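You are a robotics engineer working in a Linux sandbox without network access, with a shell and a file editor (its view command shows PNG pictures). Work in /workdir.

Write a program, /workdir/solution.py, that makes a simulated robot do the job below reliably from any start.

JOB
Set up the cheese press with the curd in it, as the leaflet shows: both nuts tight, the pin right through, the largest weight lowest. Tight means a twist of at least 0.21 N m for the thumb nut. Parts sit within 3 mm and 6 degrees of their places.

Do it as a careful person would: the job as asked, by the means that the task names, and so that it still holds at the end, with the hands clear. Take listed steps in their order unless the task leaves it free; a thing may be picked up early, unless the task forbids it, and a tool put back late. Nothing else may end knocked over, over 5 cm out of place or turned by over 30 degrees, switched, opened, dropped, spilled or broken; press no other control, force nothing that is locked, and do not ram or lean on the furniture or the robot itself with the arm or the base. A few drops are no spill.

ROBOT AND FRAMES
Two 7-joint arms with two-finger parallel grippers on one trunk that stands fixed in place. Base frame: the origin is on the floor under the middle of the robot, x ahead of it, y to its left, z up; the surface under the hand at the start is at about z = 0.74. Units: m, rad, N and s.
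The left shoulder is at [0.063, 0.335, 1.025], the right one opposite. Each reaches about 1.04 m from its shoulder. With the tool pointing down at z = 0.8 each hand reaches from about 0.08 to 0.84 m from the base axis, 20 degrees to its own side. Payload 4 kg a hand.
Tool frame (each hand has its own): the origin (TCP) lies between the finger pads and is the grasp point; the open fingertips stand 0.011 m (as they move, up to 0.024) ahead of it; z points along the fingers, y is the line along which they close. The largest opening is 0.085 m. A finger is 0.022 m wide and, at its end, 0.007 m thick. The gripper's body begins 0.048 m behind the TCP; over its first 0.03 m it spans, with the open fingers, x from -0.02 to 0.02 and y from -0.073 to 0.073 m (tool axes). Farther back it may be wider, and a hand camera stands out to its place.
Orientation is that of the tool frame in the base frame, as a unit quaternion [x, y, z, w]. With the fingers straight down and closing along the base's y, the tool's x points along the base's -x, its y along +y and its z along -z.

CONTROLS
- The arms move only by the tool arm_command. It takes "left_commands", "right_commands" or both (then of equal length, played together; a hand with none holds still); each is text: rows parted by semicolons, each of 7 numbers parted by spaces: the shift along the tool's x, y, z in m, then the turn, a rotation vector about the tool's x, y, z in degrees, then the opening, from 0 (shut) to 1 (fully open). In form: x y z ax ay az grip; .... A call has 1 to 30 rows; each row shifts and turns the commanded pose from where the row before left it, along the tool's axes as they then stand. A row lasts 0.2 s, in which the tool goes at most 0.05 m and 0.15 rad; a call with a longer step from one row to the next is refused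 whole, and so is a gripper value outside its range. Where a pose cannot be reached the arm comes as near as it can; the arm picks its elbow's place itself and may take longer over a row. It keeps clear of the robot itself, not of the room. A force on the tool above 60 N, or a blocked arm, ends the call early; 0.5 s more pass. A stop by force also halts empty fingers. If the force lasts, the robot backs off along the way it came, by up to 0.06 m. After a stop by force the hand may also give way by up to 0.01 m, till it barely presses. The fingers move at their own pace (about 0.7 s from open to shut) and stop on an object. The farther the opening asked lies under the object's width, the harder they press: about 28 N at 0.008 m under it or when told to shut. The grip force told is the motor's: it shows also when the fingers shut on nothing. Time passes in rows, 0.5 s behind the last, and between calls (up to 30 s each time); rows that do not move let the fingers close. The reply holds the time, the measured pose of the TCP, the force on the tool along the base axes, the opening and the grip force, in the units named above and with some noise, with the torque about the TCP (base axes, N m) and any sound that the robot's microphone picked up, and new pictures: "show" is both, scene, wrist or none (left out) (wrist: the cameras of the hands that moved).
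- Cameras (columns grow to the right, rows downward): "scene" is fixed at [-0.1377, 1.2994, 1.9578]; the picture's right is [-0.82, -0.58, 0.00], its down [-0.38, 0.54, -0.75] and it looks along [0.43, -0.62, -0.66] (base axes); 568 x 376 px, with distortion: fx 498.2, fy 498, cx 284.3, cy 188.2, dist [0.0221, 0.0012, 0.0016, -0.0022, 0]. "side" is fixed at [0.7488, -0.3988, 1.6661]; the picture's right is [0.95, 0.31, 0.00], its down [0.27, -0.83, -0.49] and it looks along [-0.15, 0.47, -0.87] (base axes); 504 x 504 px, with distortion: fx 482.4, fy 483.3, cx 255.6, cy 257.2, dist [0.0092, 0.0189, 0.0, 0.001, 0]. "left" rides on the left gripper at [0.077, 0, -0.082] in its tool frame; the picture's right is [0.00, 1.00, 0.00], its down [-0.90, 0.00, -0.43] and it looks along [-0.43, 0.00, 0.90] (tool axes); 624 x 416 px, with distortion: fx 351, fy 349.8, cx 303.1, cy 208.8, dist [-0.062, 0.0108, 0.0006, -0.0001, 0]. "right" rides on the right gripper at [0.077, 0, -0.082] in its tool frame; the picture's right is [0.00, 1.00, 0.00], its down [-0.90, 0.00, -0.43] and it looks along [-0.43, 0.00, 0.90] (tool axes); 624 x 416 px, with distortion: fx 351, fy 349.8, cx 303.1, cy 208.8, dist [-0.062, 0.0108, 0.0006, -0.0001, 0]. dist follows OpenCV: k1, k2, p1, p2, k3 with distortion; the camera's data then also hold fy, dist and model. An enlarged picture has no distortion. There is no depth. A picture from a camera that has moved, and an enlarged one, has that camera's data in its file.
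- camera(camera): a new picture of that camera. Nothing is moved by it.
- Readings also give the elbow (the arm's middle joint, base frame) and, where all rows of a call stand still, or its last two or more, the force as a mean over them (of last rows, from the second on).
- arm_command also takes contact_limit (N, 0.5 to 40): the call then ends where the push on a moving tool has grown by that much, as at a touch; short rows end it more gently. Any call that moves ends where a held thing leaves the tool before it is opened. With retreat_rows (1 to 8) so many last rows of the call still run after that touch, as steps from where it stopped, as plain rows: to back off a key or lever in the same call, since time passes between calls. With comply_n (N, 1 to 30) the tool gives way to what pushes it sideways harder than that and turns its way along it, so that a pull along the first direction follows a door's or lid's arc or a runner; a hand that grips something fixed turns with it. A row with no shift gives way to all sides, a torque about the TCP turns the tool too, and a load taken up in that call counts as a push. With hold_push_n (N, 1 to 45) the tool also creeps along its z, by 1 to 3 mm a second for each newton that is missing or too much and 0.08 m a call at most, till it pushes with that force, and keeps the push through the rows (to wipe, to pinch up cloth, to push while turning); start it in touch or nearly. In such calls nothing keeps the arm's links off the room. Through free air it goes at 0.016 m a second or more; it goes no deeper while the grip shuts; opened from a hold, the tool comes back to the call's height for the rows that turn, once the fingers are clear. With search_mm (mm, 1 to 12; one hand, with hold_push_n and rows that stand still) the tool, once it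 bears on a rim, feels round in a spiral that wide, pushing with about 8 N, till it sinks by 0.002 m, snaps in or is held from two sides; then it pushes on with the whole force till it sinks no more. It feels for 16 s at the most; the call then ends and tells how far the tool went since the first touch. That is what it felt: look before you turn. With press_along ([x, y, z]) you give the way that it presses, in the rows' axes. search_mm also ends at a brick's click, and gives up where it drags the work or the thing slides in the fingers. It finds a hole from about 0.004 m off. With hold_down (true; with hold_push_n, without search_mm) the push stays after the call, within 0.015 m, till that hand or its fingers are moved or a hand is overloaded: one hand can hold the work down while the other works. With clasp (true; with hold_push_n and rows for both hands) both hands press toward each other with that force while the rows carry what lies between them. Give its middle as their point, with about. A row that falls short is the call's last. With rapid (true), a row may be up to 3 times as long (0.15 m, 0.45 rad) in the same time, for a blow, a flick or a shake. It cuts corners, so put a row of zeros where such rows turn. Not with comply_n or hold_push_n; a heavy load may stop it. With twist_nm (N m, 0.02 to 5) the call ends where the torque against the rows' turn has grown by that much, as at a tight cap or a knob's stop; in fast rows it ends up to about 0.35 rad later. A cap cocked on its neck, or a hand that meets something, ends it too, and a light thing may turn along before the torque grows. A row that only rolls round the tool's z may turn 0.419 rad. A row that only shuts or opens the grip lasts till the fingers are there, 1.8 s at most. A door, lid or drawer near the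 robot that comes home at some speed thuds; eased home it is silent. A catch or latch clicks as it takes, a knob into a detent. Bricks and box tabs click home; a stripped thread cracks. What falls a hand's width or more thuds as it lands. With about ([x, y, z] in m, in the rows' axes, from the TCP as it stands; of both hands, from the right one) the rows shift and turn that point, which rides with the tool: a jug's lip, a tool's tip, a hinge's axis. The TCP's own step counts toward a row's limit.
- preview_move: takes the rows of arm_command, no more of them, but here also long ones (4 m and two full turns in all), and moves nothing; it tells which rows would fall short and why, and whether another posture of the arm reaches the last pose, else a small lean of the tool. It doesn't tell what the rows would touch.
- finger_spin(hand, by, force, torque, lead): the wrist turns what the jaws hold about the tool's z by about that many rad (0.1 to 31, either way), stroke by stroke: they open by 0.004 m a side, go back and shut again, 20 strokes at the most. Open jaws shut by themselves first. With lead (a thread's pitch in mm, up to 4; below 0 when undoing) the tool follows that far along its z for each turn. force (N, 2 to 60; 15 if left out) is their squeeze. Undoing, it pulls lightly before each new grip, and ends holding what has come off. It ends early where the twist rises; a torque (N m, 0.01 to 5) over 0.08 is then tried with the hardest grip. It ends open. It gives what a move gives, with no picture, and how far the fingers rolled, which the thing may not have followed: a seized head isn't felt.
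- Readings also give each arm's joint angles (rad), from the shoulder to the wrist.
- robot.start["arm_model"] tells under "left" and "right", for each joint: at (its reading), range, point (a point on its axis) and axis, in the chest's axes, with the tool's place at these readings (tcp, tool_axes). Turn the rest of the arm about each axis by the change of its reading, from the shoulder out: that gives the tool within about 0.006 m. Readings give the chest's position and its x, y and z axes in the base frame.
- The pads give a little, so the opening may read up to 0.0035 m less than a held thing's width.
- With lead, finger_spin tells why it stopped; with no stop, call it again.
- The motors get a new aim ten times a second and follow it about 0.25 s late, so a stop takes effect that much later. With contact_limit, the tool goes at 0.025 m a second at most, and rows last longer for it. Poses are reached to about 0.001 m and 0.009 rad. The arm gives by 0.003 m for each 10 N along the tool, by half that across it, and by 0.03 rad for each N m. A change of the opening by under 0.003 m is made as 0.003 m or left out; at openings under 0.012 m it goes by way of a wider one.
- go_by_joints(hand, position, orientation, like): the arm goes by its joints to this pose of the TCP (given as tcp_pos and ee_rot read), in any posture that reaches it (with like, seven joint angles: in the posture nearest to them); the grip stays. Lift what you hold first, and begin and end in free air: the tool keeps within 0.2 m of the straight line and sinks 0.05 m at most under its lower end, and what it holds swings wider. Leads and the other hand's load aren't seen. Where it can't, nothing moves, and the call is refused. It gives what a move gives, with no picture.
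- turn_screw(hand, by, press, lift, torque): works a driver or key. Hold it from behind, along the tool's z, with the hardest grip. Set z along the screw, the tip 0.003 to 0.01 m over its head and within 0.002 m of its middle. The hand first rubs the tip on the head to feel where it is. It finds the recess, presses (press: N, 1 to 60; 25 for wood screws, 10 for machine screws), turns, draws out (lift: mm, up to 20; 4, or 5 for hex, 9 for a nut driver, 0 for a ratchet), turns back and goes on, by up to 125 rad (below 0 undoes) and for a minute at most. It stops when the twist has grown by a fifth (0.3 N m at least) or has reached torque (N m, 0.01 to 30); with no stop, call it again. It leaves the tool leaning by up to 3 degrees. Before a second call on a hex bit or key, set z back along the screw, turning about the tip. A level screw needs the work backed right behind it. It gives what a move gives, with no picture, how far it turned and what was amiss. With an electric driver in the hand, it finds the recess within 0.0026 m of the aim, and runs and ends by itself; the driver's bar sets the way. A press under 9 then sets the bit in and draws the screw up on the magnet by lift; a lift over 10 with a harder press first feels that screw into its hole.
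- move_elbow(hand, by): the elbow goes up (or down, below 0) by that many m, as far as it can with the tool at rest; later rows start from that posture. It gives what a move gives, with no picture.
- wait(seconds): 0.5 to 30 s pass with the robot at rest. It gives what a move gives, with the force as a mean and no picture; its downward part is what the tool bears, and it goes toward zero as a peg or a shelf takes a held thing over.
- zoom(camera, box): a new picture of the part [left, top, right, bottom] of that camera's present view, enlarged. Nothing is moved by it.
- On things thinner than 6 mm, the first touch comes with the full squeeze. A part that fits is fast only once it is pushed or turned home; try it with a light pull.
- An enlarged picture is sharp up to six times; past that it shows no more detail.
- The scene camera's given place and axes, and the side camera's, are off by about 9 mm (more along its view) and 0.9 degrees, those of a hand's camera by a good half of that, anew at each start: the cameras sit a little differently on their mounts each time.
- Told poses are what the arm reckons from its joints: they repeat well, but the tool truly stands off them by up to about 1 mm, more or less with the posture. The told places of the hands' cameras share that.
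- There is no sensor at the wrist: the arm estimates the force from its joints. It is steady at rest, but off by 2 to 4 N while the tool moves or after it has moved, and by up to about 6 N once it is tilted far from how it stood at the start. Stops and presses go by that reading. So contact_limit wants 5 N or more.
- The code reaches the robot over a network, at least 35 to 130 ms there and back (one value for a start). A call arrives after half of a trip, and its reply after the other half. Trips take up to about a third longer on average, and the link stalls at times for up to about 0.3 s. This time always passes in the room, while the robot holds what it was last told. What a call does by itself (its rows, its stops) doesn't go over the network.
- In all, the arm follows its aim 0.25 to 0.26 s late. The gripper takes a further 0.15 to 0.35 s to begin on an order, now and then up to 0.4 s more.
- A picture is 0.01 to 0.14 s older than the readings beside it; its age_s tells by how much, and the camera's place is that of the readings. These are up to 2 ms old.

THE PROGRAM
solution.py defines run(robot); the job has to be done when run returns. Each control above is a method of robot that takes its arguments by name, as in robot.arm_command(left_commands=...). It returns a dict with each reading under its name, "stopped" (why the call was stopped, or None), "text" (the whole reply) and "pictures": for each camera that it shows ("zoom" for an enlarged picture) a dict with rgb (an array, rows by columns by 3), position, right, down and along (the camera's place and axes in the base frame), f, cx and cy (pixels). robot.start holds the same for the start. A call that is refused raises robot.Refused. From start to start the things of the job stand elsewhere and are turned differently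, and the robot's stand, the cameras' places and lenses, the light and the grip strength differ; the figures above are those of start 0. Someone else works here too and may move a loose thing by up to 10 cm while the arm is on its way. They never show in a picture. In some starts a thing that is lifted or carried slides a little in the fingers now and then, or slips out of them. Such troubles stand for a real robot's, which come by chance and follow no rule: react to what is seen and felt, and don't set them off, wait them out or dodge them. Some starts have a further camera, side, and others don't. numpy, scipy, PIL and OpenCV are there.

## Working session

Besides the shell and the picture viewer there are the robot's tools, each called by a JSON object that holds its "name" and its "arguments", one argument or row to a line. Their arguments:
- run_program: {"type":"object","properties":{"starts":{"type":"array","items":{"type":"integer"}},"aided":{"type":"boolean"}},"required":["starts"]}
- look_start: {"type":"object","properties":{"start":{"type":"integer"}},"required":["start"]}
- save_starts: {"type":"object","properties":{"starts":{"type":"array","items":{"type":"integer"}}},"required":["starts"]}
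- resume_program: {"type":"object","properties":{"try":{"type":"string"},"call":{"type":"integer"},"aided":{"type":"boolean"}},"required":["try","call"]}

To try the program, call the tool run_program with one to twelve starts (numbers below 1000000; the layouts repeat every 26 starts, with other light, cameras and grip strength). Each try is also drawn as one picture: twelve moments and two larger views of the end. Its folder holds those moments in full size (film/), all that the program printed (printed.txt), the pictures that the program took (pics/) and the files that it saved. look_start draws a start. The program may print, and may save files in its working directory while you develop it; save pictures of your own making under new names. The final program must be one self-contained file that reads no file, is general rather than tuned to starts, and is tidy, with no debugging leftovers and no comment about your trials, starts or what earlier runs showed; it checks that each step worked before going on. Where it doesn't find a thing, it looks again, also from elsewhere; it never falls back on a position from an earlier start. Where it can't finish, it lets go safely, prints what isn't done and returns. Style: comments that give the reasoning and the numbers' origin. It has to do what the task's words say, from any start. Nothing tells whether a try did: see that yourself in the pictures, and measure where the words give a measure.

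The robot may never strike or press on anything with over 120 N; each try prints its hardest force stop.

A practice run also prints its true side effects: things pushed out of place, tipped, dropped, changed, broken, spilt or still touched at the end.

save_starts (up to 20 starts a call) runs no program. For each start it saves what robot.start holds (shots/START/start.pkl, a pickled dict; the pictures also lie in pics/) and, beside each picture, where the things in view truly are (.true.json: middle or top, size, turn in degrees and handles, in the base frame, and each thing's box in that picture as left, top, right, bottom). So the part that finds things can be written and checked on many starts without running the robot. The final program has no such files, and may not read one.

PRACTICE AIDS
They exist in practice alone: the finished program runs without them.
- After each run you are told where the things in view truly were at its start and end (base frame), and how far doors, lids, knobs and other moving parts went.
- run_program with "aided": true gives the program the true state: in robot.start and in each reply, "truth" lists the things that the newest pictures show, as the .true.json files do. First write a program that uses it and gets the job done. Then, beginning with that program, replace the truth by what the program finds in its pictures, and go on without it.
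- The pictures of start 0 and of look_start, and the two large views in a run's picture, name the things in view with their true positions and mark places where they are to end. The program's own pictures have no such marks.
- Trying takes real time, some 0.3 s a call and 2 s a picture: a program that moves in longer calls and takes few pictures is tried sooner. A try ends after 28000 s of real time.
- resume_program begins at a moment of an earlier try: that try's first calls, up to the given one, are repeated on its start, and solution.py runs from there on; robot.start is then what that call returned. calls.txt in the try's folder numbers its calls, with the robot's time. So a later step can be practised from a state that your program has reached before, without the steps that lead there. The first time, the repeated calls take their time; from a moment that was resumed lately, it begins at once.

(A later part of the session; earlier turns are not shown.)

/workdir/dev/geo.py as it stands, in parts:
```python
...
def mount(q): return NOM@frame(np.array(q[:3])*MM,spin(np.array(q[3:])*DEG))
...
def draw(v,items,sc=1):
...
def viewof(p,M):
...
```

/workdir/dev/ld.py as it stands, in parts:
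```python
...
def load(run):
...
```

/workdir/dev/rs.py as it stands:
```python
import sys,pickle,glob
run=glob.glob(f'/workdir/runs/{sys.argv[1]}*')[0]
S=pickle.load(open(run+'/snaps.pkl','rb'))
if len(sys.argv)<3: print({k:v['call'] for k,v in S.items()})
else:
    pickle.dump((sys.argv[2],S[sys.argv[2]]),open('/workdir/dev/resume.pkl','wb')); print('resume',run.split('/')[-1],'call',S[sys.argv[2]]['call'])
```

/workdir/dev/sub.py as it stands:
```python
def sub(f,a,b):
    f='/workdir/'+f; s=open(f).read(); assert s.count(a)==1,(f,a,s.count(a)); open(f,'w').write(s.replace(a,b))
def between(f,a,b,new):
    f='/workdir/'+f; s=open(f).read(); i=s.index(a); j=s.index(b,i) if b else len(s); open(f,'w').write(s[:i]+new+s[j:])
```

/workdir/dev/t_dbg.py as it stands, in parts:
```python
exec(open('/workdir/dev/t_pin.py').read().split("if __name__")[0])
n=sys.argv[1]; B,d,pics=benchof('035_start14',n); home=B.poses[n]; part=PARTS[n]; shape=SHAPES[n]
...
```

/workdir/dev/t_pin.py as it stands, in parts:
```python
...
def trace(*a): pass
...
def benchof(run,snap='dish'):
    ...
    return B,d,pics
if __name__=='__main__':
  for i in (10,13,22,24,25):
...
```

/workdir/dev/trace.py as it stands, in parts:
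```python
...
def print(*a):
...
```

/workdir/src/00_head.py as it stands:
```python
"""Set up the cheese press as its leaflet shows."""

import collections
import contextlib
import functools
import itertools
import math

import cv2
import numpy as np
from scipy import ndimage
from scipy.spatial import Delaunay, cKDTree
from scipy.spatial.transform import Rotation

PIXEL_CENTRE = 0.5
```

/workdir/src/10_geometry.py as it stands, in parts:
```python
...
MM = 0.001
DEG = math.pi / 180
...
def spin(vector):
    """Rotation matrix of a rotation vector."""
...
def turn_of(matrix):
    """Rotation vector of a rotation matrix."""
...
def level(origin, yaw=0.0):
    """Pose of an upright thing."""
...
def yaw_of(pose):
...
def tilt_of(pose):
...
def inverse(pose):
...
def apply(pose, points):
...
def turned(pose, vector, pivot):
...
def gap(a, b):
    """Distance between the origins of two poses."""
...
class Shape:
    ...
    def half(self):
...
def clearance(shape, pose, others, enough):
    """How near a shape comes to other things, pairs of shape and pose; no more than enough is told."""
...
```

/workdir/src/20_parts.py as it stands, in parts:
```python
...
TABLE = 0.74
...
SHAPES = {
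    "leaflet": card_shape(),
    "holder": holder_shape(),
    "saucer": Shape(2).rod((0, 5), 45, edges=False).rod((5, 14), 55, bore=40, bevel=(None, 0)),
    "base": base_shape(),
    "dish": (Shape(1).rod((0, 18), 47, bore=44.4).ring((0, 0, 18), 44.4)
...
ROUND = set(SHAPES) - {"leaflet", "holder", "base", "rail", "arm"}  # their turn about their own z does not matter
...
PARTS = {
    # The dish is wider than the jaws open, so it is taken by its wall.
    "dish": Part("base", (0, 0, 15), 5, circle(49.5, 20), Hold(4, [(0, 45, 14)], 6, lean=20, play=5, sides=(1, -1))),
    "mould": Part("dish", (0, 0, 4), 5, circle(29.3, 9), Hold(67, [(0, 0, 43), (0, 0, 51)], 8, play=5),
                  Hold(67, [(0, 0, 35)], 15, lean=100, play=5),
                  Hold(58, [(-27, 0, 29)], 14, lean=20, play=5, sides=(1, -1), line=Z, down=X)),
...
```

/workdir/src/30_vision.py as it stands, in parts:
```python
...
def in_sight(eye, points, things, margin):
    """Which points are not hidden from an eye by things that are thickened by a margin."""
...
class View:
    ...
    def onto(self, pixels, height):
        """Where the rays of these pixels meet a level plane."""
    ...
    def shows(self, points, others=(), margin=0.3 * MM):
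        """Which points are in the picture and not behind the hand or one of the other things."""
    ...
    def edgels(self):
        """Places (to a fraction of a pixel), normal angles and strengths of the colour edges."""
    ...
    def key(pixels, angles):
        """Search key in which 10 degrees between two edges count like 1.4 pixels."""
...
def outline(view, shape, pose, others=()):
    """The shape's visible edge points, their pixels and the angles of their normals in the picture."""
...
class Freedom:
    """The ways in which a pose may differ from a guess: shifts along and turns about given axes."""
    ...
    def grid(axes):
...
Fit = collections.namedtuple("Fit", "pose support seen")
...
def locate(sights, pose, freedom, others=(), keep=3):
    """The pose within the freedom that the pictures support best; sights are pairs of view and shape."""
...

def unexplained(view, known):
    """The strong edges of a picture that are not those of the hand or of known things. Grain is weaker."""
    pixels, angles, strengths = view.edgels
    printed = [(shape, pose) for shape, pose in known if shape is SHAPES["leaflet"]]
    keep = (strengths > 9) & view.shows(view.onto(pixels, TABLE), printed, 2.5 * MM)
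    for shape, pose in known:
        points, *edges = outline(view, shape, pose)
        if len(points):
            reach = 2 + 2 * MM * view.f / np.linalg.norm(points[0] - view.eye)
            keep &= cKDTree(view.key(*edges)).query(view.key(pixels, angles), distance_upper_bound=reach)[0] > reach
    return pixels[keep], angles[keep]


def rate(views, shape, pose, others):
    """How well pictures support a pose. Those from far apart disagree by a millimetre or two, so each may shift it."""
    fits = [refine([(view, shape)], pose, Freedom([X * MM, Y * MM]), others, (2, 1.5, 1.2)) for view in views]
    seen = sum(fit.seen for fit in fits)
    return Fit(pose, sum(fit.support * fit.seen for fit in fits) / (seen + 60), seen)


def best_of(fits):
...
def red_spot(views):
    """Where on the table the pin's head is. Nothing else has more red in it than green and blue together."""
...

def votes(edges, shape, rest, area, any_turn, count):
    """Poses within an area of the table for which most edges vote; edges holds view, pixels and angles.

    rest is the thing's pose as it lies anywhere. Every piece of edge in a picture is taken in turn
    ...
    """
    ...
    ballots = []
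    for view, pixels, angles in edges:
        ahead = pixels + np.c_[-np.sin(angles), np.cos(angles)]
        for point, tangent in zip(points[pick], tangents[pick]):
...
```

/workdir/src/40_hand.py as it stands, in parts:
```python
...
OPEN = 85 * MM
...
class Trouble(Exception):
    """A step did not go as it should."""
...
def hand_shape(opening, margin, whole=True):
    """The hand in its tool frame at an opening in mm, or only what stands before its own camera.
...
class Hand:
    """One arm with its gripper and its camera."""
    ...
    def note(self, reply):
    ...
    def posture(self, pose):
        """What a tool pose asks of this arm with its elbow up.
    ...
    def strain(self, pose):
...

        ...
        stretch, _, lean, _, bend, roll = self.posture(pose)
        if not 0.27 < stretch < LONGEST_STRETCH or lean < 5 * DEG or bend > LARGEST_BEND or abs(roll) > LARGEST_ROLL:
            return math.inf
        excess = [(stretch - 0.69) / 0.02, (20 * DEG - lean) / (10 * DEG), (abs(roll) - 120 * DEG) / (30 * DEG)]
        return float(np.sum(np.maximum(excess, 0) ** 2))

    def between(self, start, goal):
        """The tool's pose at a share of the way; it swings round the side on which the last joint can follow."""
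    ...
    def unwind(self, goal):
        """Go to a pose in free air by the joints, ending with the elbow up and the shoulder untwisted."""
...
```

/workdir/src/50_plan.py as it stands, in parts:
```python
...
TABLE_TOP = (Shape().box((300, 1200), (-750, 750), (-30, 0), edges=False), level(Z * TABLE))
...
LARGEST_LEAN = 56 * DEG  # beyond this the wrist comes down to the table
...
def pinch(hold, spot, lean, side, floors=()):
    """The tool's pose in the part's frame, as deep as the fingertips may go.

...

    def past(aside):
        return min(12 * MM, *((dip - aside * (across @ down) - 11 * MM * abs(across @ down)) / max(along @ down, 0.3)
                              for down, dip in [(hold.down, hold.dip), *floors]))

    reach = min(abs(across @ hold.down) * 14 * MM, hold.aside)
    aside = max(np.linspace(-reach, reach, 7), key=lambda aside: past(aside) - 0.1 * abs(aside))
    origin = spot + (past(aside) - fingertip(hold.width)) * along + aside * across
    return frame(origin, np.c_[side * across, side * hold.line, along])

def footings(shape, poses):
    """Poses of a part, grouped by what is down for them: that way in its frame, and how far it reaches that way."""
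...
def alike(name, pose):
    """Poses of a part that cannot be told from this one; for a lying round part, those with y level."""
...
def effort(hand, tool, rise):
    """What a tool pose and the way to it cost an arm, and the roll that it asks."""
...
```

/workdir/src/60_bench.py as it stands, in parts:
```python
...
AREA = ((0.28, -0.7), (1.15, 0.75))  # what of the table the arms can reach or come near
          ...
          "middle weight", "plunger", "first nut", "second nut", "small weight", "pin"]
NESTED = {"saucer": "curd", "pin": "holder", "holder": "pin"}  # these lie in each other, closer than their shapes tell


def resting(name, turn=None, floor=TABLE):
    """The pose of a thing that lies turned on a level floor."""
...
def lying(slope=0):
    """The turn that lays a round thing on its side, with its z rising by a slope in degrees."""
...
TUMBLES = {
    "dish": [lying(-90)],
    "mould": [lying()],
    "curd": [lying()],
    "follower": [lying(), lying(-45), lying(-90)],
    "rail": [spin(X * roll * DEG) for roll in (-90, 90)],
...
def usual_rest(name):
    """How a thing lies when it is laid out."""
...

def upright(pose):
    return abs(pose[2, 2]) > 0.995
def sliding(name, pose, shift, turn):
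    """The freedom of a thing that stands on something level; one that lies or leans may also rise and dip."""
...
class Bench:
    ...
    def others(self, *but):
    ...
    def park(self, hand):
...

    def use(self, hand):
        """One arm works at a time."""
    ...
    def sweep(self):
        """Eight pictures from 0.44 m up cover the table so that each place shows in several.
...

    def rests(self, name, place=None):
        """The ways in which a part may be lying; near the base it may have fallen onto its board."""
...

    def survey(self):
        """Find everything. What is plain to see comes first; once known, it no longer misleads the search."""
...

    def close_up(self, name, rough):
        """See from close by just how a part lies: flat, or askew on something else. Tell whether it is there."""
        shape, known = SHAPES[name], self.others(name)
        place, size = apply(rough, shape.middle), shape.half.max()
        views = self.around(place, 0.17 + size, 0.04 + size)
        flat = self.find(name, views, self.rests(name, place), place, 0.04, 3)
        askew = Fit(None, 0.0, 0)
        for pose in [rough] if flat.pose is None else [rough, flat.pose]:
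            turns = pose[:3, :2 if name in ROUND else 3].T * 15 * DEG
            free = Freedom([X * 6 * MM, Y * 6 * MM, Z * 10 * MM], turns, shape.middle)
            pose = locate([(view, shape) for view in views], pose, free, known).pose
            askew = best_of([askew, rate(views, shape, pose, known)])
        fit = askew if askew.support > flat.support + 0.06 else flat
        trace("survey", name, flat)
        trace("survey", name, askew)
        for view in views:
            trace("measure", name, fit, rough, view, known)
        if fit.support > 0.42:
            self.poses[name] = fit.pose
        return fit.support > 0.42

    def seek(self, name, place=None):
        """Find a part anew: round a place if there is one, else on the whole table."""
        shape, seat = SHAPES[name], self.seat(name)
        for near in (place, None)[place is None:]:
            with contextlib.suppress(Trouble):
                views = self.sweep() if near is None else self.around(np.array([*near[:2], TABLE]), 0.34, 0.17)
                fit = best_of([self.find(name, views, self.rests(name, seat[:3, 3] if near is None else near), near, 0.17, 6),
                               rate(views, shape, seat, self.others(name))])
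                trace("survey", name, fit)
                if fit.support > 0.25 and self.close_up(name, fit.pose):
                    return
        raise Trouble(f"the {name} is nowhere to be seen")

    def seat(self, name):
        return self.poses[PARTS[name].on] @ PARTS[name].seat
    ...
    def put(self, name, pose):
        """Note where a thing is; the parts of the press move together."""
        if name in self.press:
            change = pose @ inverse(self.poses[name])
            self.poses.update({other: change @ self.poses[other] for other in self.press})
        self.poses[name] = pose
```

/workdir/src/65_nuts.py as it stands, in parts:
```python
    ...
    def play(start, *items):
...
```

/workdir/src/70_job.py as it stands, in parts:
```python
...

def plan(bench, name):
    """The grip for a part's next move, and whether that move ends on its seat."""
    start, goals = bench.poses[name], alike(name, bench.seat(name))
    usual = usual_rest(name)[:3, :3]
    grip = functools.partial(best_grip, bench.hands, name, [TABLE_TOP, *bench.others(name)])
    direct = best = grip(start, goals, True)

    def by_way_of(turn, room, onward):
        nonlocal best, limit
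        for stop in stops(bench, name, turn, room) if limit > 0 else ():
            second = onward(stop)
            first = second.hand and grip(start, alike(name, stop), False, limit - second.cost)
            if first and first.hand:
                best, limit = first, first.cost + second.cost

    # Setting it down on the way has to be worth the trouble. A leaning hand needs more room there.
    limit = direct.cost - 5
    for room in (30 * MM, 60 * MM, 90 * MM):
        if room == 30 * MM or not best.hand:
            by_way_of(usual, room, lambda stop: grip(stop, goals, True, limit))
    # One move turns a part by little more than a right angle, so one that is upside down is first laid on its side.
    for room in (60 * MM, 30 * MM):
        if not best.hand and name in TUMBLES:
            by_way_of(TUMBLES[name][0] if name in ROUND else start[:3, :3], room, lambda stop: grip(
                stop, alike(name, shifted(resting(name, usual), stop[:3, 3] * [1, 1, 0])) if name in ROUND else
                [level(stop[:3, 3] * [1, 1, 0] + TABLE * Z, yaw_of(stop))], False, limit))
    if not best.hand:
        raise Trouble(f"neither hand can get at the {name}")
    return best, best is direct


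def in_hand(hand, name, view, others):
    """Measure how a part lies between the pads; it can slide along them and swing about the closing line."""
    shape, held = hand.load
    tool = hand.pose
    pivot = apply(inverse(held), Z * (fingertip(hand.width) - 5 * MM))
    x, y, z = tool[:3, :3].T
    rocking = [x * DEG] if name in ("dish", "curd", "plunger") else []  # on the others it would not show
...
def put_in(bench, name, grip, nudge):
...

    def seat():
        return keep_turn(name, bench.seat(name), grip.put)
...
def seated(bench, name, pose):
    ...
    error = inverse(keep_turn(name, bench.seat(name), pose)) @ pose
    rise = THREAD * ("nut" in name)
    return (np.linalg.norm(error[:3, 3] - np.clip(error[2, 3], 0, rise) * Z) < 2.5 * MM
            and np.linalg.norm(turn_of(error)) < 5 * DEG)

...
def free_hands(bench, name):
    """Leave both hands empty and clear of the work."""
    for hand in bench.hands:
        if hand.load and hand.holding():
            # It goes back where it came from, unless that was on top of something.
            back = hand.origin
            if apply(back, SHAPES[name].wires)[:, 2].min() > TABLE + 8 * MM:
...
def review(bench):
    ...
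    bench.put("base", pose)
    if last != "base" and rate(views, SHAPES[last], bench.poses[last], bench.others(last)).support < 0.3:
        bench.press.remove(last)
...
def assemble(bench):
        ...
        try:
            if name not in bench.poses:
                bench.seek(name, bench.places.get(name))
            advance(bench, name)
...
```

View /workdir/dev/v.png

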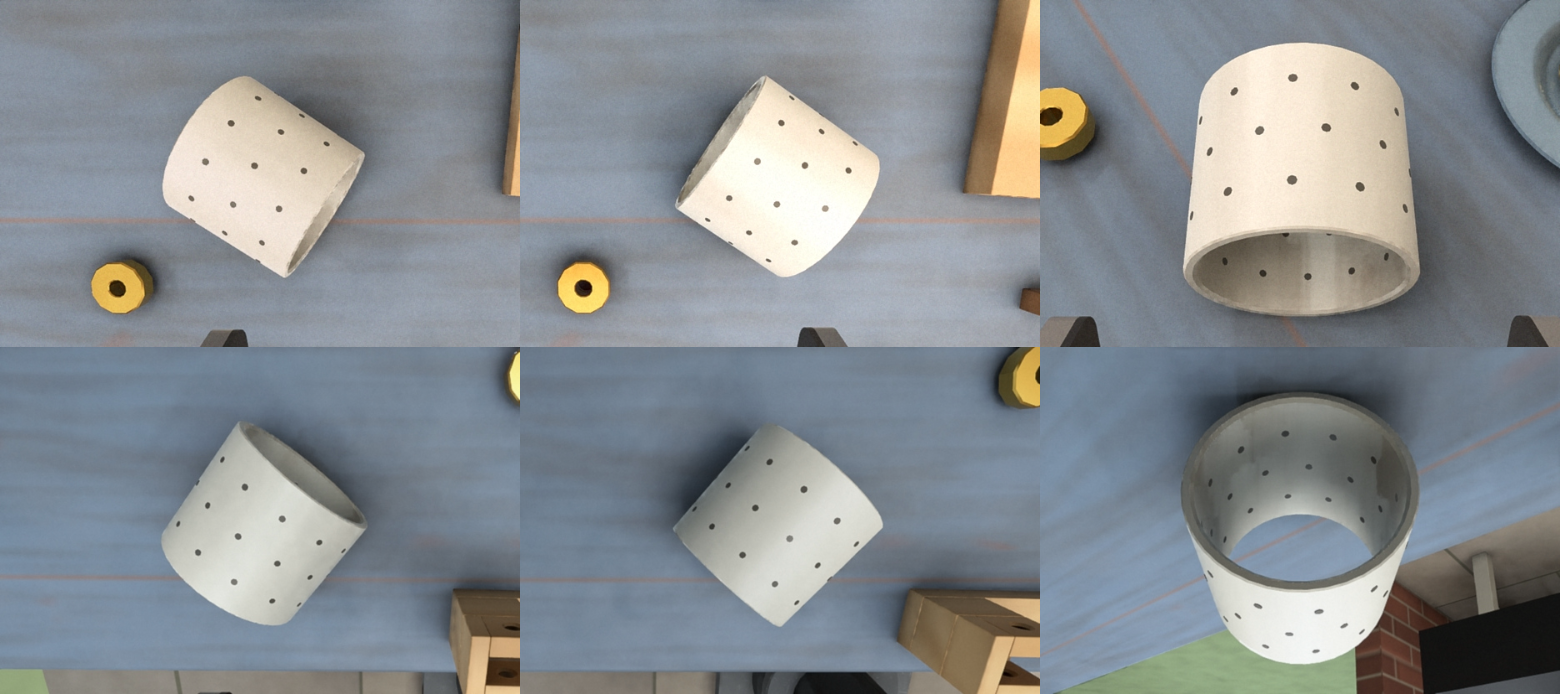

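```bash
cd /workdir; grep -H joints runs/03[356]*/trace.txt | cut -c6-140 | awk '{k=$1; sub(/:.*/,"",k); c[k]++; if (c[k]<=7) print}'; cp -r src /tmp/src_bak2
```

```text
033_start10/trace.txt:#54 joints : left [-0.4 0.6 -0.3 1.6 0.0 0.8 0.7] [-0.7 -0.2 -0.3 0.4 0.0 -0.2 0.0] 286.0
033_start14/trace.txt:#172 joints : left [0.1 0.8 -0.2 1.1 0.1 1.3 0.8] [-0.1 0.0 -0.2 0.0 0.1 -0.0 -0.1] 3.0
033_start14/trace.txt:#246 joints : left [0.4 1.3 1.7 1.6 -1.3 1.7 -1.1] [0.7 0.6 1.7 0.0 -1.3 0.8 0.9] 0.6
033_start14/trace.txt:#248 joints : left [0.4 1.4 1.6 1.7 -1.4 1.6 -1.1] [0.7 0.6 1.6 0.0 -1.4 0.9 1.0] 1.0
033_start14/trace.txt:#253 joints : left [0.8 1.1 1.5 0.8 -1.2 1.8 -1.5] [0.4 0.2 1.5 0.1 -1.2 0.3 0.5] 0.3
033_start14/trace.txt:#255 joints : left [0.9 1.2 1.5 0.9 -1.2 1.7 -1.4] [0.4 0.3 1.5 0.0 -1.2 0.4 0.5] 0.6
033_start14/trace.txt:#263 joints : left [0.9 1.1 1.4 1.0 -1.1 1.7 -1.0] [0.4 0.3 1.4 0.0 -1.1 0.4 0.5] 1.0
033_start25/trace.txt:#256 joints : left [0.7 1.3 1.9 2.2 -1.2 1.7 -0.6] [0.9 0.9 1.9 0.0 -1.2 1.1 1.4] 1.3
033_start25/trace.txt:#258 joints : left [0.7 1.4 1.8 2.2 -1.3 1.6 -0.5] [0.9 0.9 1.8 0.0 -1.3 1.2 1.4] 0.4
033_start25/trace.txt:#263 joints : left [0.8 1.1 1.5 0.7 -1.2 1.8 -1.5] [0.3 0.2 1.5 0.0 -1.2 0.3 0.4] 3.2
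033_start25/trace.txt:#265 joints : left [0.8 1.2 1.5 0.8 -1.2 1.8 -1.4] [0.4 0.3 1.5 0.0 -1.2 0.3 0.5] 1.0
033_start25/trace.txt:#276 joints : left [0.8 1.2 1.4 0.8 -1.2 1.7 -1.0] [0.4 0.3 1.4 0.0 -1.2 0.3 0.5] 0.6
033_start25/trace.txt:#448 joints : right [0.7 0.6 0.4 1.5 -0.2 0.9 -0.8] [0.1 -0.2 0.4 0.8 -0.2 -0.7 0.2] 188.9
033_start4/trace.txt:#226 joints : left [1.5 1.3 1.5 1.4 -1.3 1.6 -1.1] [0.6 0.5 1.5 0.0 -1.3 0.6 0.8] 1.2
033_start4/trace.txt:#228 joints : left [1.4 1.3 1.5 1.5 -1.3 1.5 -1.1] [0.6 0.5 1.5 0.0 -1.3 0.6 0.8] 0.6
033_start4/trace.txt:#233 joints : left [0.7 1.2 1.5 0.6 -1.3 1.9 -1.5] [0.3 0.2 1.5 0.0 -1.3 0.2 0.3] 0.9
033_start4/trace.txt:#235 joints : left [0.7 1.2 1.5 0.7 -1.2 1.8 -1.4] [0.3 0.2 1.5 0.0 -1.2 0.3 0.4] 0.4
033_start4/trace.txt:#246 joints : left [0.7 1.2 1.5 0.7 -1.2 1.8 -0.7] [0.3 0.2 1.5 0.0 -1.2 0.3 0.4] 0.5
033_start4/trace.txt:#379 joints : right [0.7 1.1 -0.2 0.9 0.2 1.2 0.6] [-0.1 -0.0 -0.2 0.0 0.2 0.0 -0.2] 27.9
035_start10/trace.txt:#556 joints : right [-0.0 0.3 0.7 1.5 -0.2 1.4 0.3] [0.5 0.0 0.7 0.0 -0.2 0.0 0.2] 3.0
035_start14/trace.txt:#261 joints : left [0.9 1.2 1.5 1.0 -1.2 1.8 -1.0] [0.4 0.3 1.5 0.0 -1.2 0.4 0.5] 1.2
035_start14/trace.txt:#391 joints : right [-0.4 0.3 0.2 1.5 -0.1 1.4 0.2] [0.1 0.0 0.2 0.0 -0.1 -0.0 0.1] 3.5
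035_start14/trace.txt:#441 joints : left [1.0 0.9 0.5 1.2 -0.4 1.0 -0.6] [0.2 0.0 0.5 0.0 -0.4 0.0 0.2] 3.0
036_start14/trace.txt:#229 joints : left [-0.6 1.0 -0.1 2.1 -1.4 1.0 1.5] [-0.1 0.0 -0.1 -0.0 -1.4 -0.1 1.4] 0.5
036_start14/trace.txt:#459 joints : left [0.9 1.2 1.5 1.0 -1.2 1.7 -1.0] [0.4 0.3 1.5 0.0 -1.2 0.4 0.5] 0.7
036_start14/trace.txt:#553 joints : left [-0.3 0.5 -0.2 2.1 -1.6 0.7 2.5] [-0.1 0.0 -0.2 -0.0 -1.6 -0.1 1.4] 0.5
036_start14/trace.txt:#555 joints : left [-0.2 0.6 -0.2 1.9 -1.6 0.6 2.3] [-0.1 0.0 -0.2 -0.0 -1.6 -0.1 1.4] 0.5
036_start14/trace.txt:#565 joints : left [0.2 0.8 -0.5 1.5 -2.7 -1.0 0.8] [-0.3 0.1 -0.5 -0.0 -2.7 -1.9 2.8] 0.9
036_start14/trace.txt:#567 joints : left [0.0 0.8 -0.5 1.6 -2.7 -0.8 0.8] [-0.3 0.1 -0.5 -0.0 -2.7 -1.5 2.7] 0.3
036_start14/trace.txt:#578 joints : left [0.1 0.8 -1.0 1.2 -2.3 -1.4 2.1] [-0.5 0.2 -1.0 -0.0 -2.3 -2.5 2.7] 0.7
036_start4/trace.txt:#207 joints : left [-1.7 1.9 -0.9 2.4 0.6 -0.4 1.6] [-0.9 0.5 -0.9 -0.0 0.6 -2.0 0.3] 1.6
036_start4/trace.txt:#212 joints : left [-1.5 1.7 -1.1 2.5 0.4 -0.6 1.6] [-2.1 1.1 -1.1 1.4 0.4 -1.7 2.2] 350.2
036_start4/trace.txt:#213 joints : left [-1.6 1.8 -1.1 2.5 0.2 -0.5 1.8] [-1.8 1.5 -1.1 0.9 0.2 -1.6 2.1] 169.9
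036_start4/trace.txt:#214 joints : left [-1.6 2.0 -1.3 2.5 -0.3 -0.6 2.3] [-1.2 1.6 -1.3 1.2 -0.3 -1.8 1.9] 301.9
036_start4/trace.txt:#215 joints : left [-1.6 2.0 -1.4 2.5 -0.5 -0.6 2.4] [-2.2 1.4 -1.4 1.4 -0.5 -1.8 3.0] 342.8
036_start4/trace.txt:#216 joints : left [-1.6 2.0 -1.4 2.5 -0.5 -0.6 2.4] [-1.9 1.7 -1.4 0.9 -0.5 -1.7 2.7] 151.6
036_start4/trace.txt:#217 joints : left [-1.6 1.9 -1.4 2.5 -0.4 -0.5 2.3] [-1.4 1.5 -1.4 1.3 -0.4 -1.9 2.1] 226.7
```

```bash
cd /workdir; python - <<'P'
exec(open('dev/sub.py').read())
sub('src/00_head.py','import contextlib\n','import contextlib\nimport copy\n')
between('src/30_vision.py','def unexplained(','def rate(','''def unexplained(view, known):
    """A copy of a picture without the edges of the hand, of known things and of what the leaflet shows."""
    pixels, angles, strengths = view.edgels
    places = view.onto(pixels, TABLE)
    printed = [(shape, pose) for shape, pose in known if shape is SHAPES["leaflet"]]
    keep = view.shows(places, (), 2.5 * MM) & in_sight(view.eye, places, printed, 10 * MM)
    for shape, pose in known:
        points, *edges = outline(view, shape, pose)
        if len(points):
            reach = 1.5 + 1.5 * MM * view.f / np.linalg.norm(points[0] - view.eye)
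            keep &= cKDTree(view.key(*edges)).query(view.key(pixels, angles), distance_upper_bound=reach)[0] > reach
    rest = copy.copy(view)
    for derived in ("tree", "distances"):
        vars(rest).pop(derived, None)
    rest.edgels = pixels[keep], angles[keep], strengths[keep]
    return rest


''')
sub('src/30_vision.py','''def votes(edges, shape, rest, area, any_turn, count):
    """Poses within an area of the table for which most edges vote; edges holds view, pixels and angles.
''','''def votes(views, shape, rest, area, any_turn, count):
    """Poses within an area of the table for which the most edges vote.
''')
sub('src/30_vision.py','''    for view, pixels, angles in edges:
        ahead''','''    for view in views:
        pixels, angles, _ = (values[view.edgels[2] > 9] for values in view.edgels)  # wood grain is weaker
        ahead''')
between('src/60_bench.py','    def rests(','    def survey(','''    def match(self, name, views, guess, shift=8 * MM):
        """The best fit of a thing to pictures near a guess."""
        shape, known = SHAPES[name], self.others(name)
        fit = locate([(view, shape) for view in views], guess, sliding(name, guess, shift, 3 * DEG), known, 2)
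        return rate(views, shape, fit.pose, known)

    def askew(self, name, views, guess):
        """The best fit near a guess for a part that may be propped up on something in any way."""
        shape, known = SHAPES[name], self.others(name)
        levers = np.sqrt(shape.half @ shape.half - shape.half ** 2)
        angles = np.minimum(14 * MM / levers, 22 * DEG)  # no corner moves by more than 14 mm
        fit = Fit(guess, 0.0, 0)
        for _ in range(2):
            turns = (fit.pose[:3, :3] * angles).T[:2 if name in ROUND else 3]
            free = Freedom([X * 6 * MM, Y * 6 * MM, Z * 10 * MM], turns, shape.middle)
            pose = locate([(view, shape) for view in views], fit.pose, free, known).pose
            fit = best_of([rate(views, shape, pose, known), fit])
        return fit

    def find(self, name, views, rests, place=None, reach=0.0, tries=10):
        """The best fit of a thing to the pictures among some ways of lying, near a place if one is given."""
        shape = SHAPES[name]
        views = [unexplained(view, self.others(name)) for view in views]
        area = np.array(AREA if place is None else (place[:2] - reach, place[:2] + reach))
        if name == "pin" and (head := red_spot(views)) is not None:
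            area = np.array((head[:2] - 0.04, head[:2] + 0.04))
        if name == "leaflet":  # it stands behind the base
            area[0, 0] = self.poses["base"][0, 3] + 0.1
        guesses = [guess for rest in rests for guess in votes(views, shape, rest, area, name in ROUND and upright(rest), tries)]
        if name == "pin":  # its head, which gets the most votes, looks the same from either end
            guesses += [turned(guess, Z * math.pi, apply(guess, -9 * MM * Z)) for guess in guesses]
        return best_of(self.match(name, views, guess) for guess in guesses)

''')
between('src/60_bench.py','    def close_up(','    def seat(','''    def close_up(self, name, rough):
        """See from close by just how a part lies: flat, or askew on something else. Tell whether it is there."""
        shape = SHAPES[name]
        place, size = apply(rough, shape.middle), shape.half.max()
        views = self.around(place, 0.17 + size, 0.04 + size)
        flat = self.find(name, views, rests(name), place, 0.04, 3)
        askew = best_of(self.askew(name, views, pose) for pose in (rough, flat.pose) if pose is not None)
        trace("survey", name, flat)
        trace("survey", name, askew)
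        if flat.pose is not None:
            flat = self.match(name, views, flat.pose, 2 * MM)
        fit = askew if askew.support > flat.support + 0.08 else flat
        for view in views:
            trace("measure", name, fit, rough, view, self.others(name))
        if fit.support < 0.42:
            return False
        self.poses[name] = fit.pose
        if gap(fit.pose, self.seat(name)) < 15 * MM:  # whether it is seated shows best in one picture with its seat
            with contextlib.suppress(Trouble):
                self.measure(PARTS[name].on, views, 6 * MM, 2 * DEG)
        return True

    def seek(self, name, place=None):
        """Find a part anew: round a place if there is one, else on the whole table."""
        for near in (place, None)[place is None:]:
            with contextlib.suppress(Trouble):
                views = self.sweep() if near is None else self.around(np.array([*near[:2], TABLE]), 0.36, 0.2)
                fits = [self.find(name, views, rests(name), near, 0.2, 6), self.match(name, views, self.seat(name))]
                for fit in sorted(fits, key=lambda fit: -fit.support):
                    trace("survey", name, fit)
                    if fit.support > 0.22 and self.close_up(name, fit.pose):
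                        return
        raise Trouble(f"the {name} is nowhere to be seen")

''')
sub('src/60_bench.py','''def upright(pose):''','''def rests(name):
    """All ways in which a part may be lying: on the table, in its own stand, or on the base's board."""
    floors = [0, *{"curd": [5], "pin": [12.5]}.get(name, []), 20]
    turns = [usual_rest(name)[:3, :3], *TUMBLES.get(name, [])]
    return [resting(name, turn, TABLE + floor * MM) for floor in floors for turn in turns]


def upright(pose):''')
sub('src/60_bench.py','''NESTED = {"saucer": "curd", "pin": "holder", "holder": "pin"}  # these lie in each other, closer than their shapes tell
''','')
sub('src/60_bench.py','''        """Note where a thing is; the parts of the press move together."""
        if name in self.press:
            change = pose @ inverse(self.poses[name])
            self.poses.update({other: change @ self.poses[other] for other in self.press})
''','''        """Note where a thing is. The parts of the press move together, but the arm has play in its fork."""
        if name in self.press:
            change = pose @ inverse(self.poses[name])
            moved = self.press[self.press.index(name) if name == "arm" else 0:]
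            self.poses.update({other: change @ self.poses[other] for other in moved})
''')
sub('src/60_bench.py','''    def use(self, hand):''','''    def untwist(self, hand):
        """A leaning move may flip the wrist over, and later poses would then lie outside its joints' range."""
        if hand.joints[5] < 0:
            self.park(hand)
            hand.unwind(hand.home)

    def use(self, hand):''')
sub('src/40_hand.py','''if not 0.27 < stretch''','''if not 0.31 < stretch''')
sub('src/40_hand.py','''        excess = [(stretch - 0.69) / 0.02, (20 * DEG - lean) / (10 * DEG), (abs(roll) - 120 * DEG) / (30 * DEG)]
''','''        excess = [(stretch - 0.69) / 0.02, (0.38 - stretch) / 0.03, (20 * DEG - lean) / (10 * DEG),
                  (abs(roll) - 120 * DEG) / (30 * DEG)]
''')
sub('src/70_job.py','''    rise = THREAD * ("nut" in name)
    return (np.linalg.norm(error[:3, 3] - np.clip(error[2, 3], 0, rise) * Z) < 2.5 * MM
''','''    sag, rise = 6 * MM * ("weight" in name), THREAD * ("nut" in name)  # the curd gives under the weights
    return (np.linalg.norm(error[:3, 3] - np.clip(error[2, 3], -sag, rise) * Z) < 2.5 * MM
''')
sub('src/70_job.py','''rate(views, SHAPES[last], bench.poses[last], bench.others(last)).support < 0.3:''','''bench.match(last, views, bench.poses[last], 5 * MM).support < 0.3:''')
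sub('src/70_job.py','''        try:
            if name not in bench.poses:''','''        try:
            for hand in bench.hands:
                bench.untwist(hand)
            if name not in bench.poses:''')
P
dev/b; cat > dev/t_seek.py <<'P'
exec(open('/workdir/dev/t_pin.py').read().split("if __name__")[0])
import time
run,snap,a,b=sys.argv[1],sys.argv[2],int(sys.argv[3]),int(sys.argv[4]); n=snap.rstrip('+')
B,d,pics=benchof(run,snap); M={h.side:h.mount for h in B.hands}
vs=[viewof(p,M) for p in pics if a<=p['call']<=b]; print(len(vs),B.places.get(n),B.press[-1])
t0=time.time(); f=B.find(n,vs,rests(n),B.places.get(n) if len(vs)<5 else None,0.2,6); s=B.match(n,vs,B.seat(n))
show=lambda k,f: print(k,'%.2f'%f.support,f.seen,apply(f.pose,SHAPES[n].middle)*1000,'yaw %.0f tilt %.0f'%(yaw_of(f.pose)/DEG,tilt_of(f.pose)/DEG),'%.0fs'%(time.time()-t0))
show('find',f); show('seat',s); g=B.askew(n,vs,f.pose); show('askew',g)
grid([draw(v,[(SHAPES[n],g.pose,B.others(n))]) for v in vs[:3]],3,sc=.8)
B.poses[n]=g.pose
try: k,direct=plan(B,n); print(k.hand.side,direct,k.cost,'%.0fs'%(time.time()-t0))
except Trouble as e: print(e)
P
python dev/rs.py 036_start4; python dev/t_seek.py 036_start4 rail++ 311 317;  python dev/t_seek.py 036_start4 rail++ 318 334
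```

```text
1916 solution.py
{'dish': 25, 'mould': 45, 'mould+': 64, 'mould++': 89, 'mould+++': 107, 'curd': 140, 'curd+': 163, 'follower': 198, 'follower+': 212, 'follower++': 215, 'follower+++': 218, 'rail': 261, 'rail+': 281, 'rail++': 311, 'rail+++': 347, 'rail++++': 385, 'rail+++++': 423, 'rail++++++': 461, 'rail+++++++': 493}
4 [0.6  0.09 1.09] follower
find 0.39 1824 [524.37 103.69 781.87] yaw -6 tilt 91 16s
seat 0.06 1976 [657.64 167.9  887.5 ] yaw -88 tilt 0 16s
askew 0.82 2080 [525.64 103.84 776.03] yaw -5 tilt 90 18s
neither hand can get at the rail
8 [0.6  0.09 1.09] follower
find 0.43 1077 [ 718.29 -645.35  772.5 ] yaw -0 tilt 0 25s
seat 0.10 1938 [669.03 157.25 887.5 ] yaw -85 tilt 0 25s
askew 0.47 1092 [ 717.97 -645.44  759.84] yaw -1 tilt 7 27s
right False 1.2752666649440405 31s
```

```bash
cd /workdir; cat >> dev/t_seek.py <<'P'
if len(sys.argv)>5:
    P=g.pose; part=PARTS[n]; shape=SHAPES[n]; print(P)
    for hold in part.holds:
      for lean,side,spot in itertools.product(hold.leans,hold.sides,hold.spots):
        feet=[footings(shape,alike(n,P))[0]]
        if min(down @ spin(hold.line * lean) @ hold.down for _, down, _ in feet) < math.cos(LARGEST_LEAN): continue
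        tool = pinch(hold, spot, lean, side, [(down, reach - spot @ down - 2.3 * MM) for _, down, reach in feet])
        sh=hand_shape(round(hold.opening/MM),2); T=P@tool
        c={k:clearance(sh,T,[(SHAPES[k],v)],.01)*1000 for k,v in B.poses.items()}; c['table']=clearance(sh,T,[TABLE_TOP],.01)*1000; k=min(c,key=c.get)
        print(part.holds.index(hold),round(lean/DEG),side,[round(effort(h,T,.07*Z)[0],1) for h in B.hands],np.array(B.hands[0].posture(T))*[1000,57,57,57,57,57],k,round(c[k],1))
    print([len(list(stops(B,n,P[:3,:3],r))) for r in (.03,.06)])
P
python dev/t_seek.py 036_start4 rail++ 311 316 x
```

```text
3 [0.6  0.09 1.09] follower
find 0.47 1320 [522.47 103.86 779.58] yaw -6 tilt 91 12s
seat 0.09 1487 [653.71 166.8  887.5 ] yaw -85 tilt 0 12s
askew 0.83 1476 [525.57 103.85 775.91] yaw -5 tilt 91 13s
neither hand can get at the rail
[[ 0.98  0.18  0.09  0.55]
 [-0.08 -0.03  1.    0.07]
 [ 0.19 -0.98 -0.01  0.78]
 [ 0.    0.    0.    1.  ]]
1 38 1 [14.4, inf] [374.18   8.94  55.44 120.29  53.92 -70.36] table -11.3
1 38 -1 [7.4, inf] [374.18   8.94  55.44 120.29  53.92 108.71] table -1.9
1 45 1 [11.3, inf] [357.7    4.89  50.28 123.37  46.47 -75.25] table -2.0
1 45 -1 [6.1, inf] [357.7    4.89  50.28 123.37  46.47 103.82] table -2.0
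1 52 1 [8.8, inf] [346.1   -0.07  45.58 125.52  38.6  -81.01] table -1.8
1 52 -1 [5.1, inf] [346.1   -0.07  45.58 125.52  38.6   98.06] table -1.8
1 60 1 [6.8, 6.6] [340.1   -5.82  41.54 126.63  30.21 -87.52] table -1.4
1 60 -1 [4.4, 5.9] [340.1   -5.82  41.54 126.63  30.21  91.55] table -1.4
1 68 1 [4.9, 3.1] [340.09 -12.15  38.42 126.63  21.4  -94.59] table -0.7
1 68 -1 [3.4, 3.2] [340.09 -12.15  38.42 126.63  21.4   84.48] table -0.7
1 75 1 [3.0, 1.7] [ 346.08  -18.75   36.41  125.53   12.84 -101.91] table 0.1
1 75 -1 [2.2, 2.3] [346.08 -18.75  36.41 125.53  12.84  77.16] table 0.1
1 82 1 [1.4, 0.9] [ 357.67  -25.25   35.65  123.38    8.24 -109.11] table 1.3
1 82 -1 [1.0, 1.7] [357.67 -25.25  35.65 123.38   8.24  69.96] table 1.3
1 90 1 [0.3, 0.3] [ 374.14  -31.33   36.14  120.3    13.53 -115.9 ] table 2.6
1 90 -1 [0.3, 1.3] [374.14 -31.33  36.14 120.3   13.53  63.17] table 2.6
1 98 1 [0.4, 0.4] [ 394.64  -36.78   37.78  116.41   22.54 -122.04] table 1.4
1 98 -1 [0.8, 1.7] [394.64 -36.78  37.78 116.41  22.54  57.03] table 1.4
[8, 1]
```

```bash
cd /workdir; python - <<'P'
exec(open('dev/sub.py').read())
between('src/50_plan.py','    def past(aside):','    reach = min(','''    def past(aside):
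        def corner(down):  # how much lower than its middle the lowest corner of a fingertip is
            return 11 * MM * abs(across @ down) + (hold.opening / 2 + 7.5 * MM) * abs(hold.line @ down)

        return min(12 * MM, *((dip - aside * (across @ down) - corner(down)) / max(along @ down, 0.3)
                              for down, dip in [(hold.down, hold.dip), *floors]))

''')
between('src/70_job.py','def plan(','def in_hand(','''def plan(bench, name):
    """The grip for a part's next move, and whether that move ends on its seat."""
    start, goals = bench.poses[name], alike(name, bench.seat(name))
    grip = functools.partial(best_grip, bench.hands, name, [TABLE_TOP, *bench.others(name)])
    direct = best = grip(start, goals, True)
    limit = direct.cost - 5  # setting it down on the way has to be worth the trouble

    def by_way_of(turn, room, onward):
        nonlocal best, limit
        for stop in stops(bench, name, turn, room) if limit > 0 else ():
            second = onward(stop)
            first = second.hand and grip(start, alike(name, stop), False, limit - second.cost)
            if first and first.hand:
                best, limit = first, first.cost + second.cost

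    def to_seat(stop):
        return grip(stop, goals, True, limit)

    def to_its_feet(stop):
        heading = 0 if name in ROUND else yaw_of(stop)
        return grip(stop, alike(name, level(stop[:3, 3] * [1, 1, 0], heading) @ usual_rest(name)), False, limit)

    for room in (30 * MM, 60 * MM, 90 * MM):  # a leaning hand needs more room
        if room == 30 * MM or not best.hand:
            by_way_of(usual_rest(name)[:3, :3], room, to_seat)
    # One move turns a part by little more than a right angle, and only where there is room. So one that
    # is upside down or hemmed in is first laid on its side in the open.
    for room in (60 * MM, 30 * MM):
        if not best.hand and name in TUMBLES:
            sides = [turn for turn in TUMBLES[name] if abs(turn[2, 2]) < 0.5]
            by_way_of(max(sides, key=lambda turn: turn[2] @ start[2, :3]), room, to_its_feet)
    if not best.hand:
        raise Trouble(f"neither hand can get at the {name}")
    return best, best is direct


''')
sub('src/60_bench.py','''    "dish": [lying(-90)],
''','')
sub('src/60_bench.py','''        if fit.support < 0.42:
''','''        if fit.support < 0.5:  # a true fit has 0.6 to 0.9, one on the table's edge or a like part up to 0.45
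''')
P
dev/b; python dev/t_seek.py 036_start4 rail++ 311 316; python dev/rs.py 036_start14;  python dev/t_seek.py 036_start14 'large weight+' 707 714
```

```text
1923 solution.py
3 [0.6  0.09 1.09] follower
find 0.47 1320 [522.47 103.86 779.58] yaw -6 tilt 91 13s
seat 0.09 1487 [653.71 166.8  887.5 ] yaw -85 tilt 0 13s
askew 0.83 1476 [525.57 103.85 775.91] yaw -5 tilt 91 14s
left False 16.26932066805705 18s
{'dish': 25, 'mould': 48, 'mould+': 67, 'mould++': 93, 'curd': 115, 'curd+': 135, 'follower': 167, 'follower+': 186, 'rail': 220, 'rail+': 239, 'rail++': 269, 'rail+++': 295, 'first nut': 313, 'first nut+': 333, 'second nut': 437, 'plunger': 513, 'plunger+': 532, 'arm': 563, 'arm+': 583, 'pin': 622, 'pin+': 642, 'large weight': 667, 'middle weight': 686, 'large weight+': 707, 'large weight++': 751, 'large weight+++': 795, 'large weight++++': 839, 'large weight+++++': 883, 'large weight++++++': 927, 'large weight+++++++': 971}
4 [ 0.63 -0.01  0.91] pin
find 0.40 1625 [510.29 152.58 746.  ] yaw 0 tilt 0 3s
seat 0.46 1161 [623.    -7.92 914.  ] yaw -94 tilt 0 3s
askew 0.46 1520 [511.14 151.52 746.24] yaw 1 tilt 15 4s
right True 0.42293839781461445 5s
```

```bash
cd /workdir; (python dev/t_sv2.py 032_start0 032_start10 032_start13 032_start14 032_start17 > /tmp/a.txt 2>&1 & python dev/t_sv2.py 032_start22 032_start24 032_start25 032_start4 032_start5 > /tmp/b.txt 2>&1; wait); cat /tmp/a.txt /tmp/b.txt
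```

```text
032_start0 68s missing [] off {} {'saucer': [0.44, 0.44, 0.44]}
032_start10 72s missing [] off {} {'saucer': [0.43, 0.43, 0.43]}
032_start13 71s missing [] off {} {'saucer': [0.39, 0.39, 0.39]}
032_start14 69s missing [] off {} {}
032_start17 75s missing [] off {'pin': np.float64(5.4)} {'rail': [0.31, 0.69], 'pin': [0.46, 0.46, 0.46]}
032_start22 74s missing [] off {} {'small weight': [0.49, 0.49, 0.49]}
032_start24 72s missing [] off {} {}
032_start25 74s missing [] off {} {}
032_start4 81s missing ['pin'] off {} {'pin': [0.32, 0.32, 0.32]}
032_start5 89s missing [] off {} {'small weight': [0.47, 0.47, 0.47], 'pin': [0.5, 0.5, 0.5]}
```

```bash
cd /workdir; cat > dev/x_exp.py <<'P'
def experiment(bench, name):
    import random
    global put_in
    rnd = random.Random(int(bench.hands[0].mount[0, 3] * 1e7)); real = put_in; done = set(); play = Hand.play; armed = []
    def sab(bench, n, *a):
        if n not in done and rnd.random() < 0.6 and n not in ('curd',): armed.append(n)
        done.add(n)
        return real(bench, n, *a)
    def drop(self, items, *a, **k):
        if armed and self.load and len(items) > 3:
            n = armed.pop(); i = rnd.randrange(1, len(items)); items = items[:i + 2]
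            rows, last = [], self.pose
            for j, pose in enumerate(items):
                step, last = inverse(last) @ pose, pose
                rows.append(" ".join(f"{v:.6f}" for v in (*step[:3, 3], *turn_of(step) / DEG, (self.opening if j < i - 1 else self.hold.opening) / OPEN)))
            for f in range(0, len(rows), 30): self.note(self.robot.arm_command(**{f"{self.side}_commands": "; ".join(rows[f:f + 30])}))
            print('SABOTAGE', n, np.round(apply(self.pose @ self.load[1], SHAPES[n].middle), 2))
            return play(self, [self.hold.opening])
        return play(self, items, *a, **k)
    put_in = sab; Hand.play = drop
P
dev/b
```

```text
1922 solution.py
```

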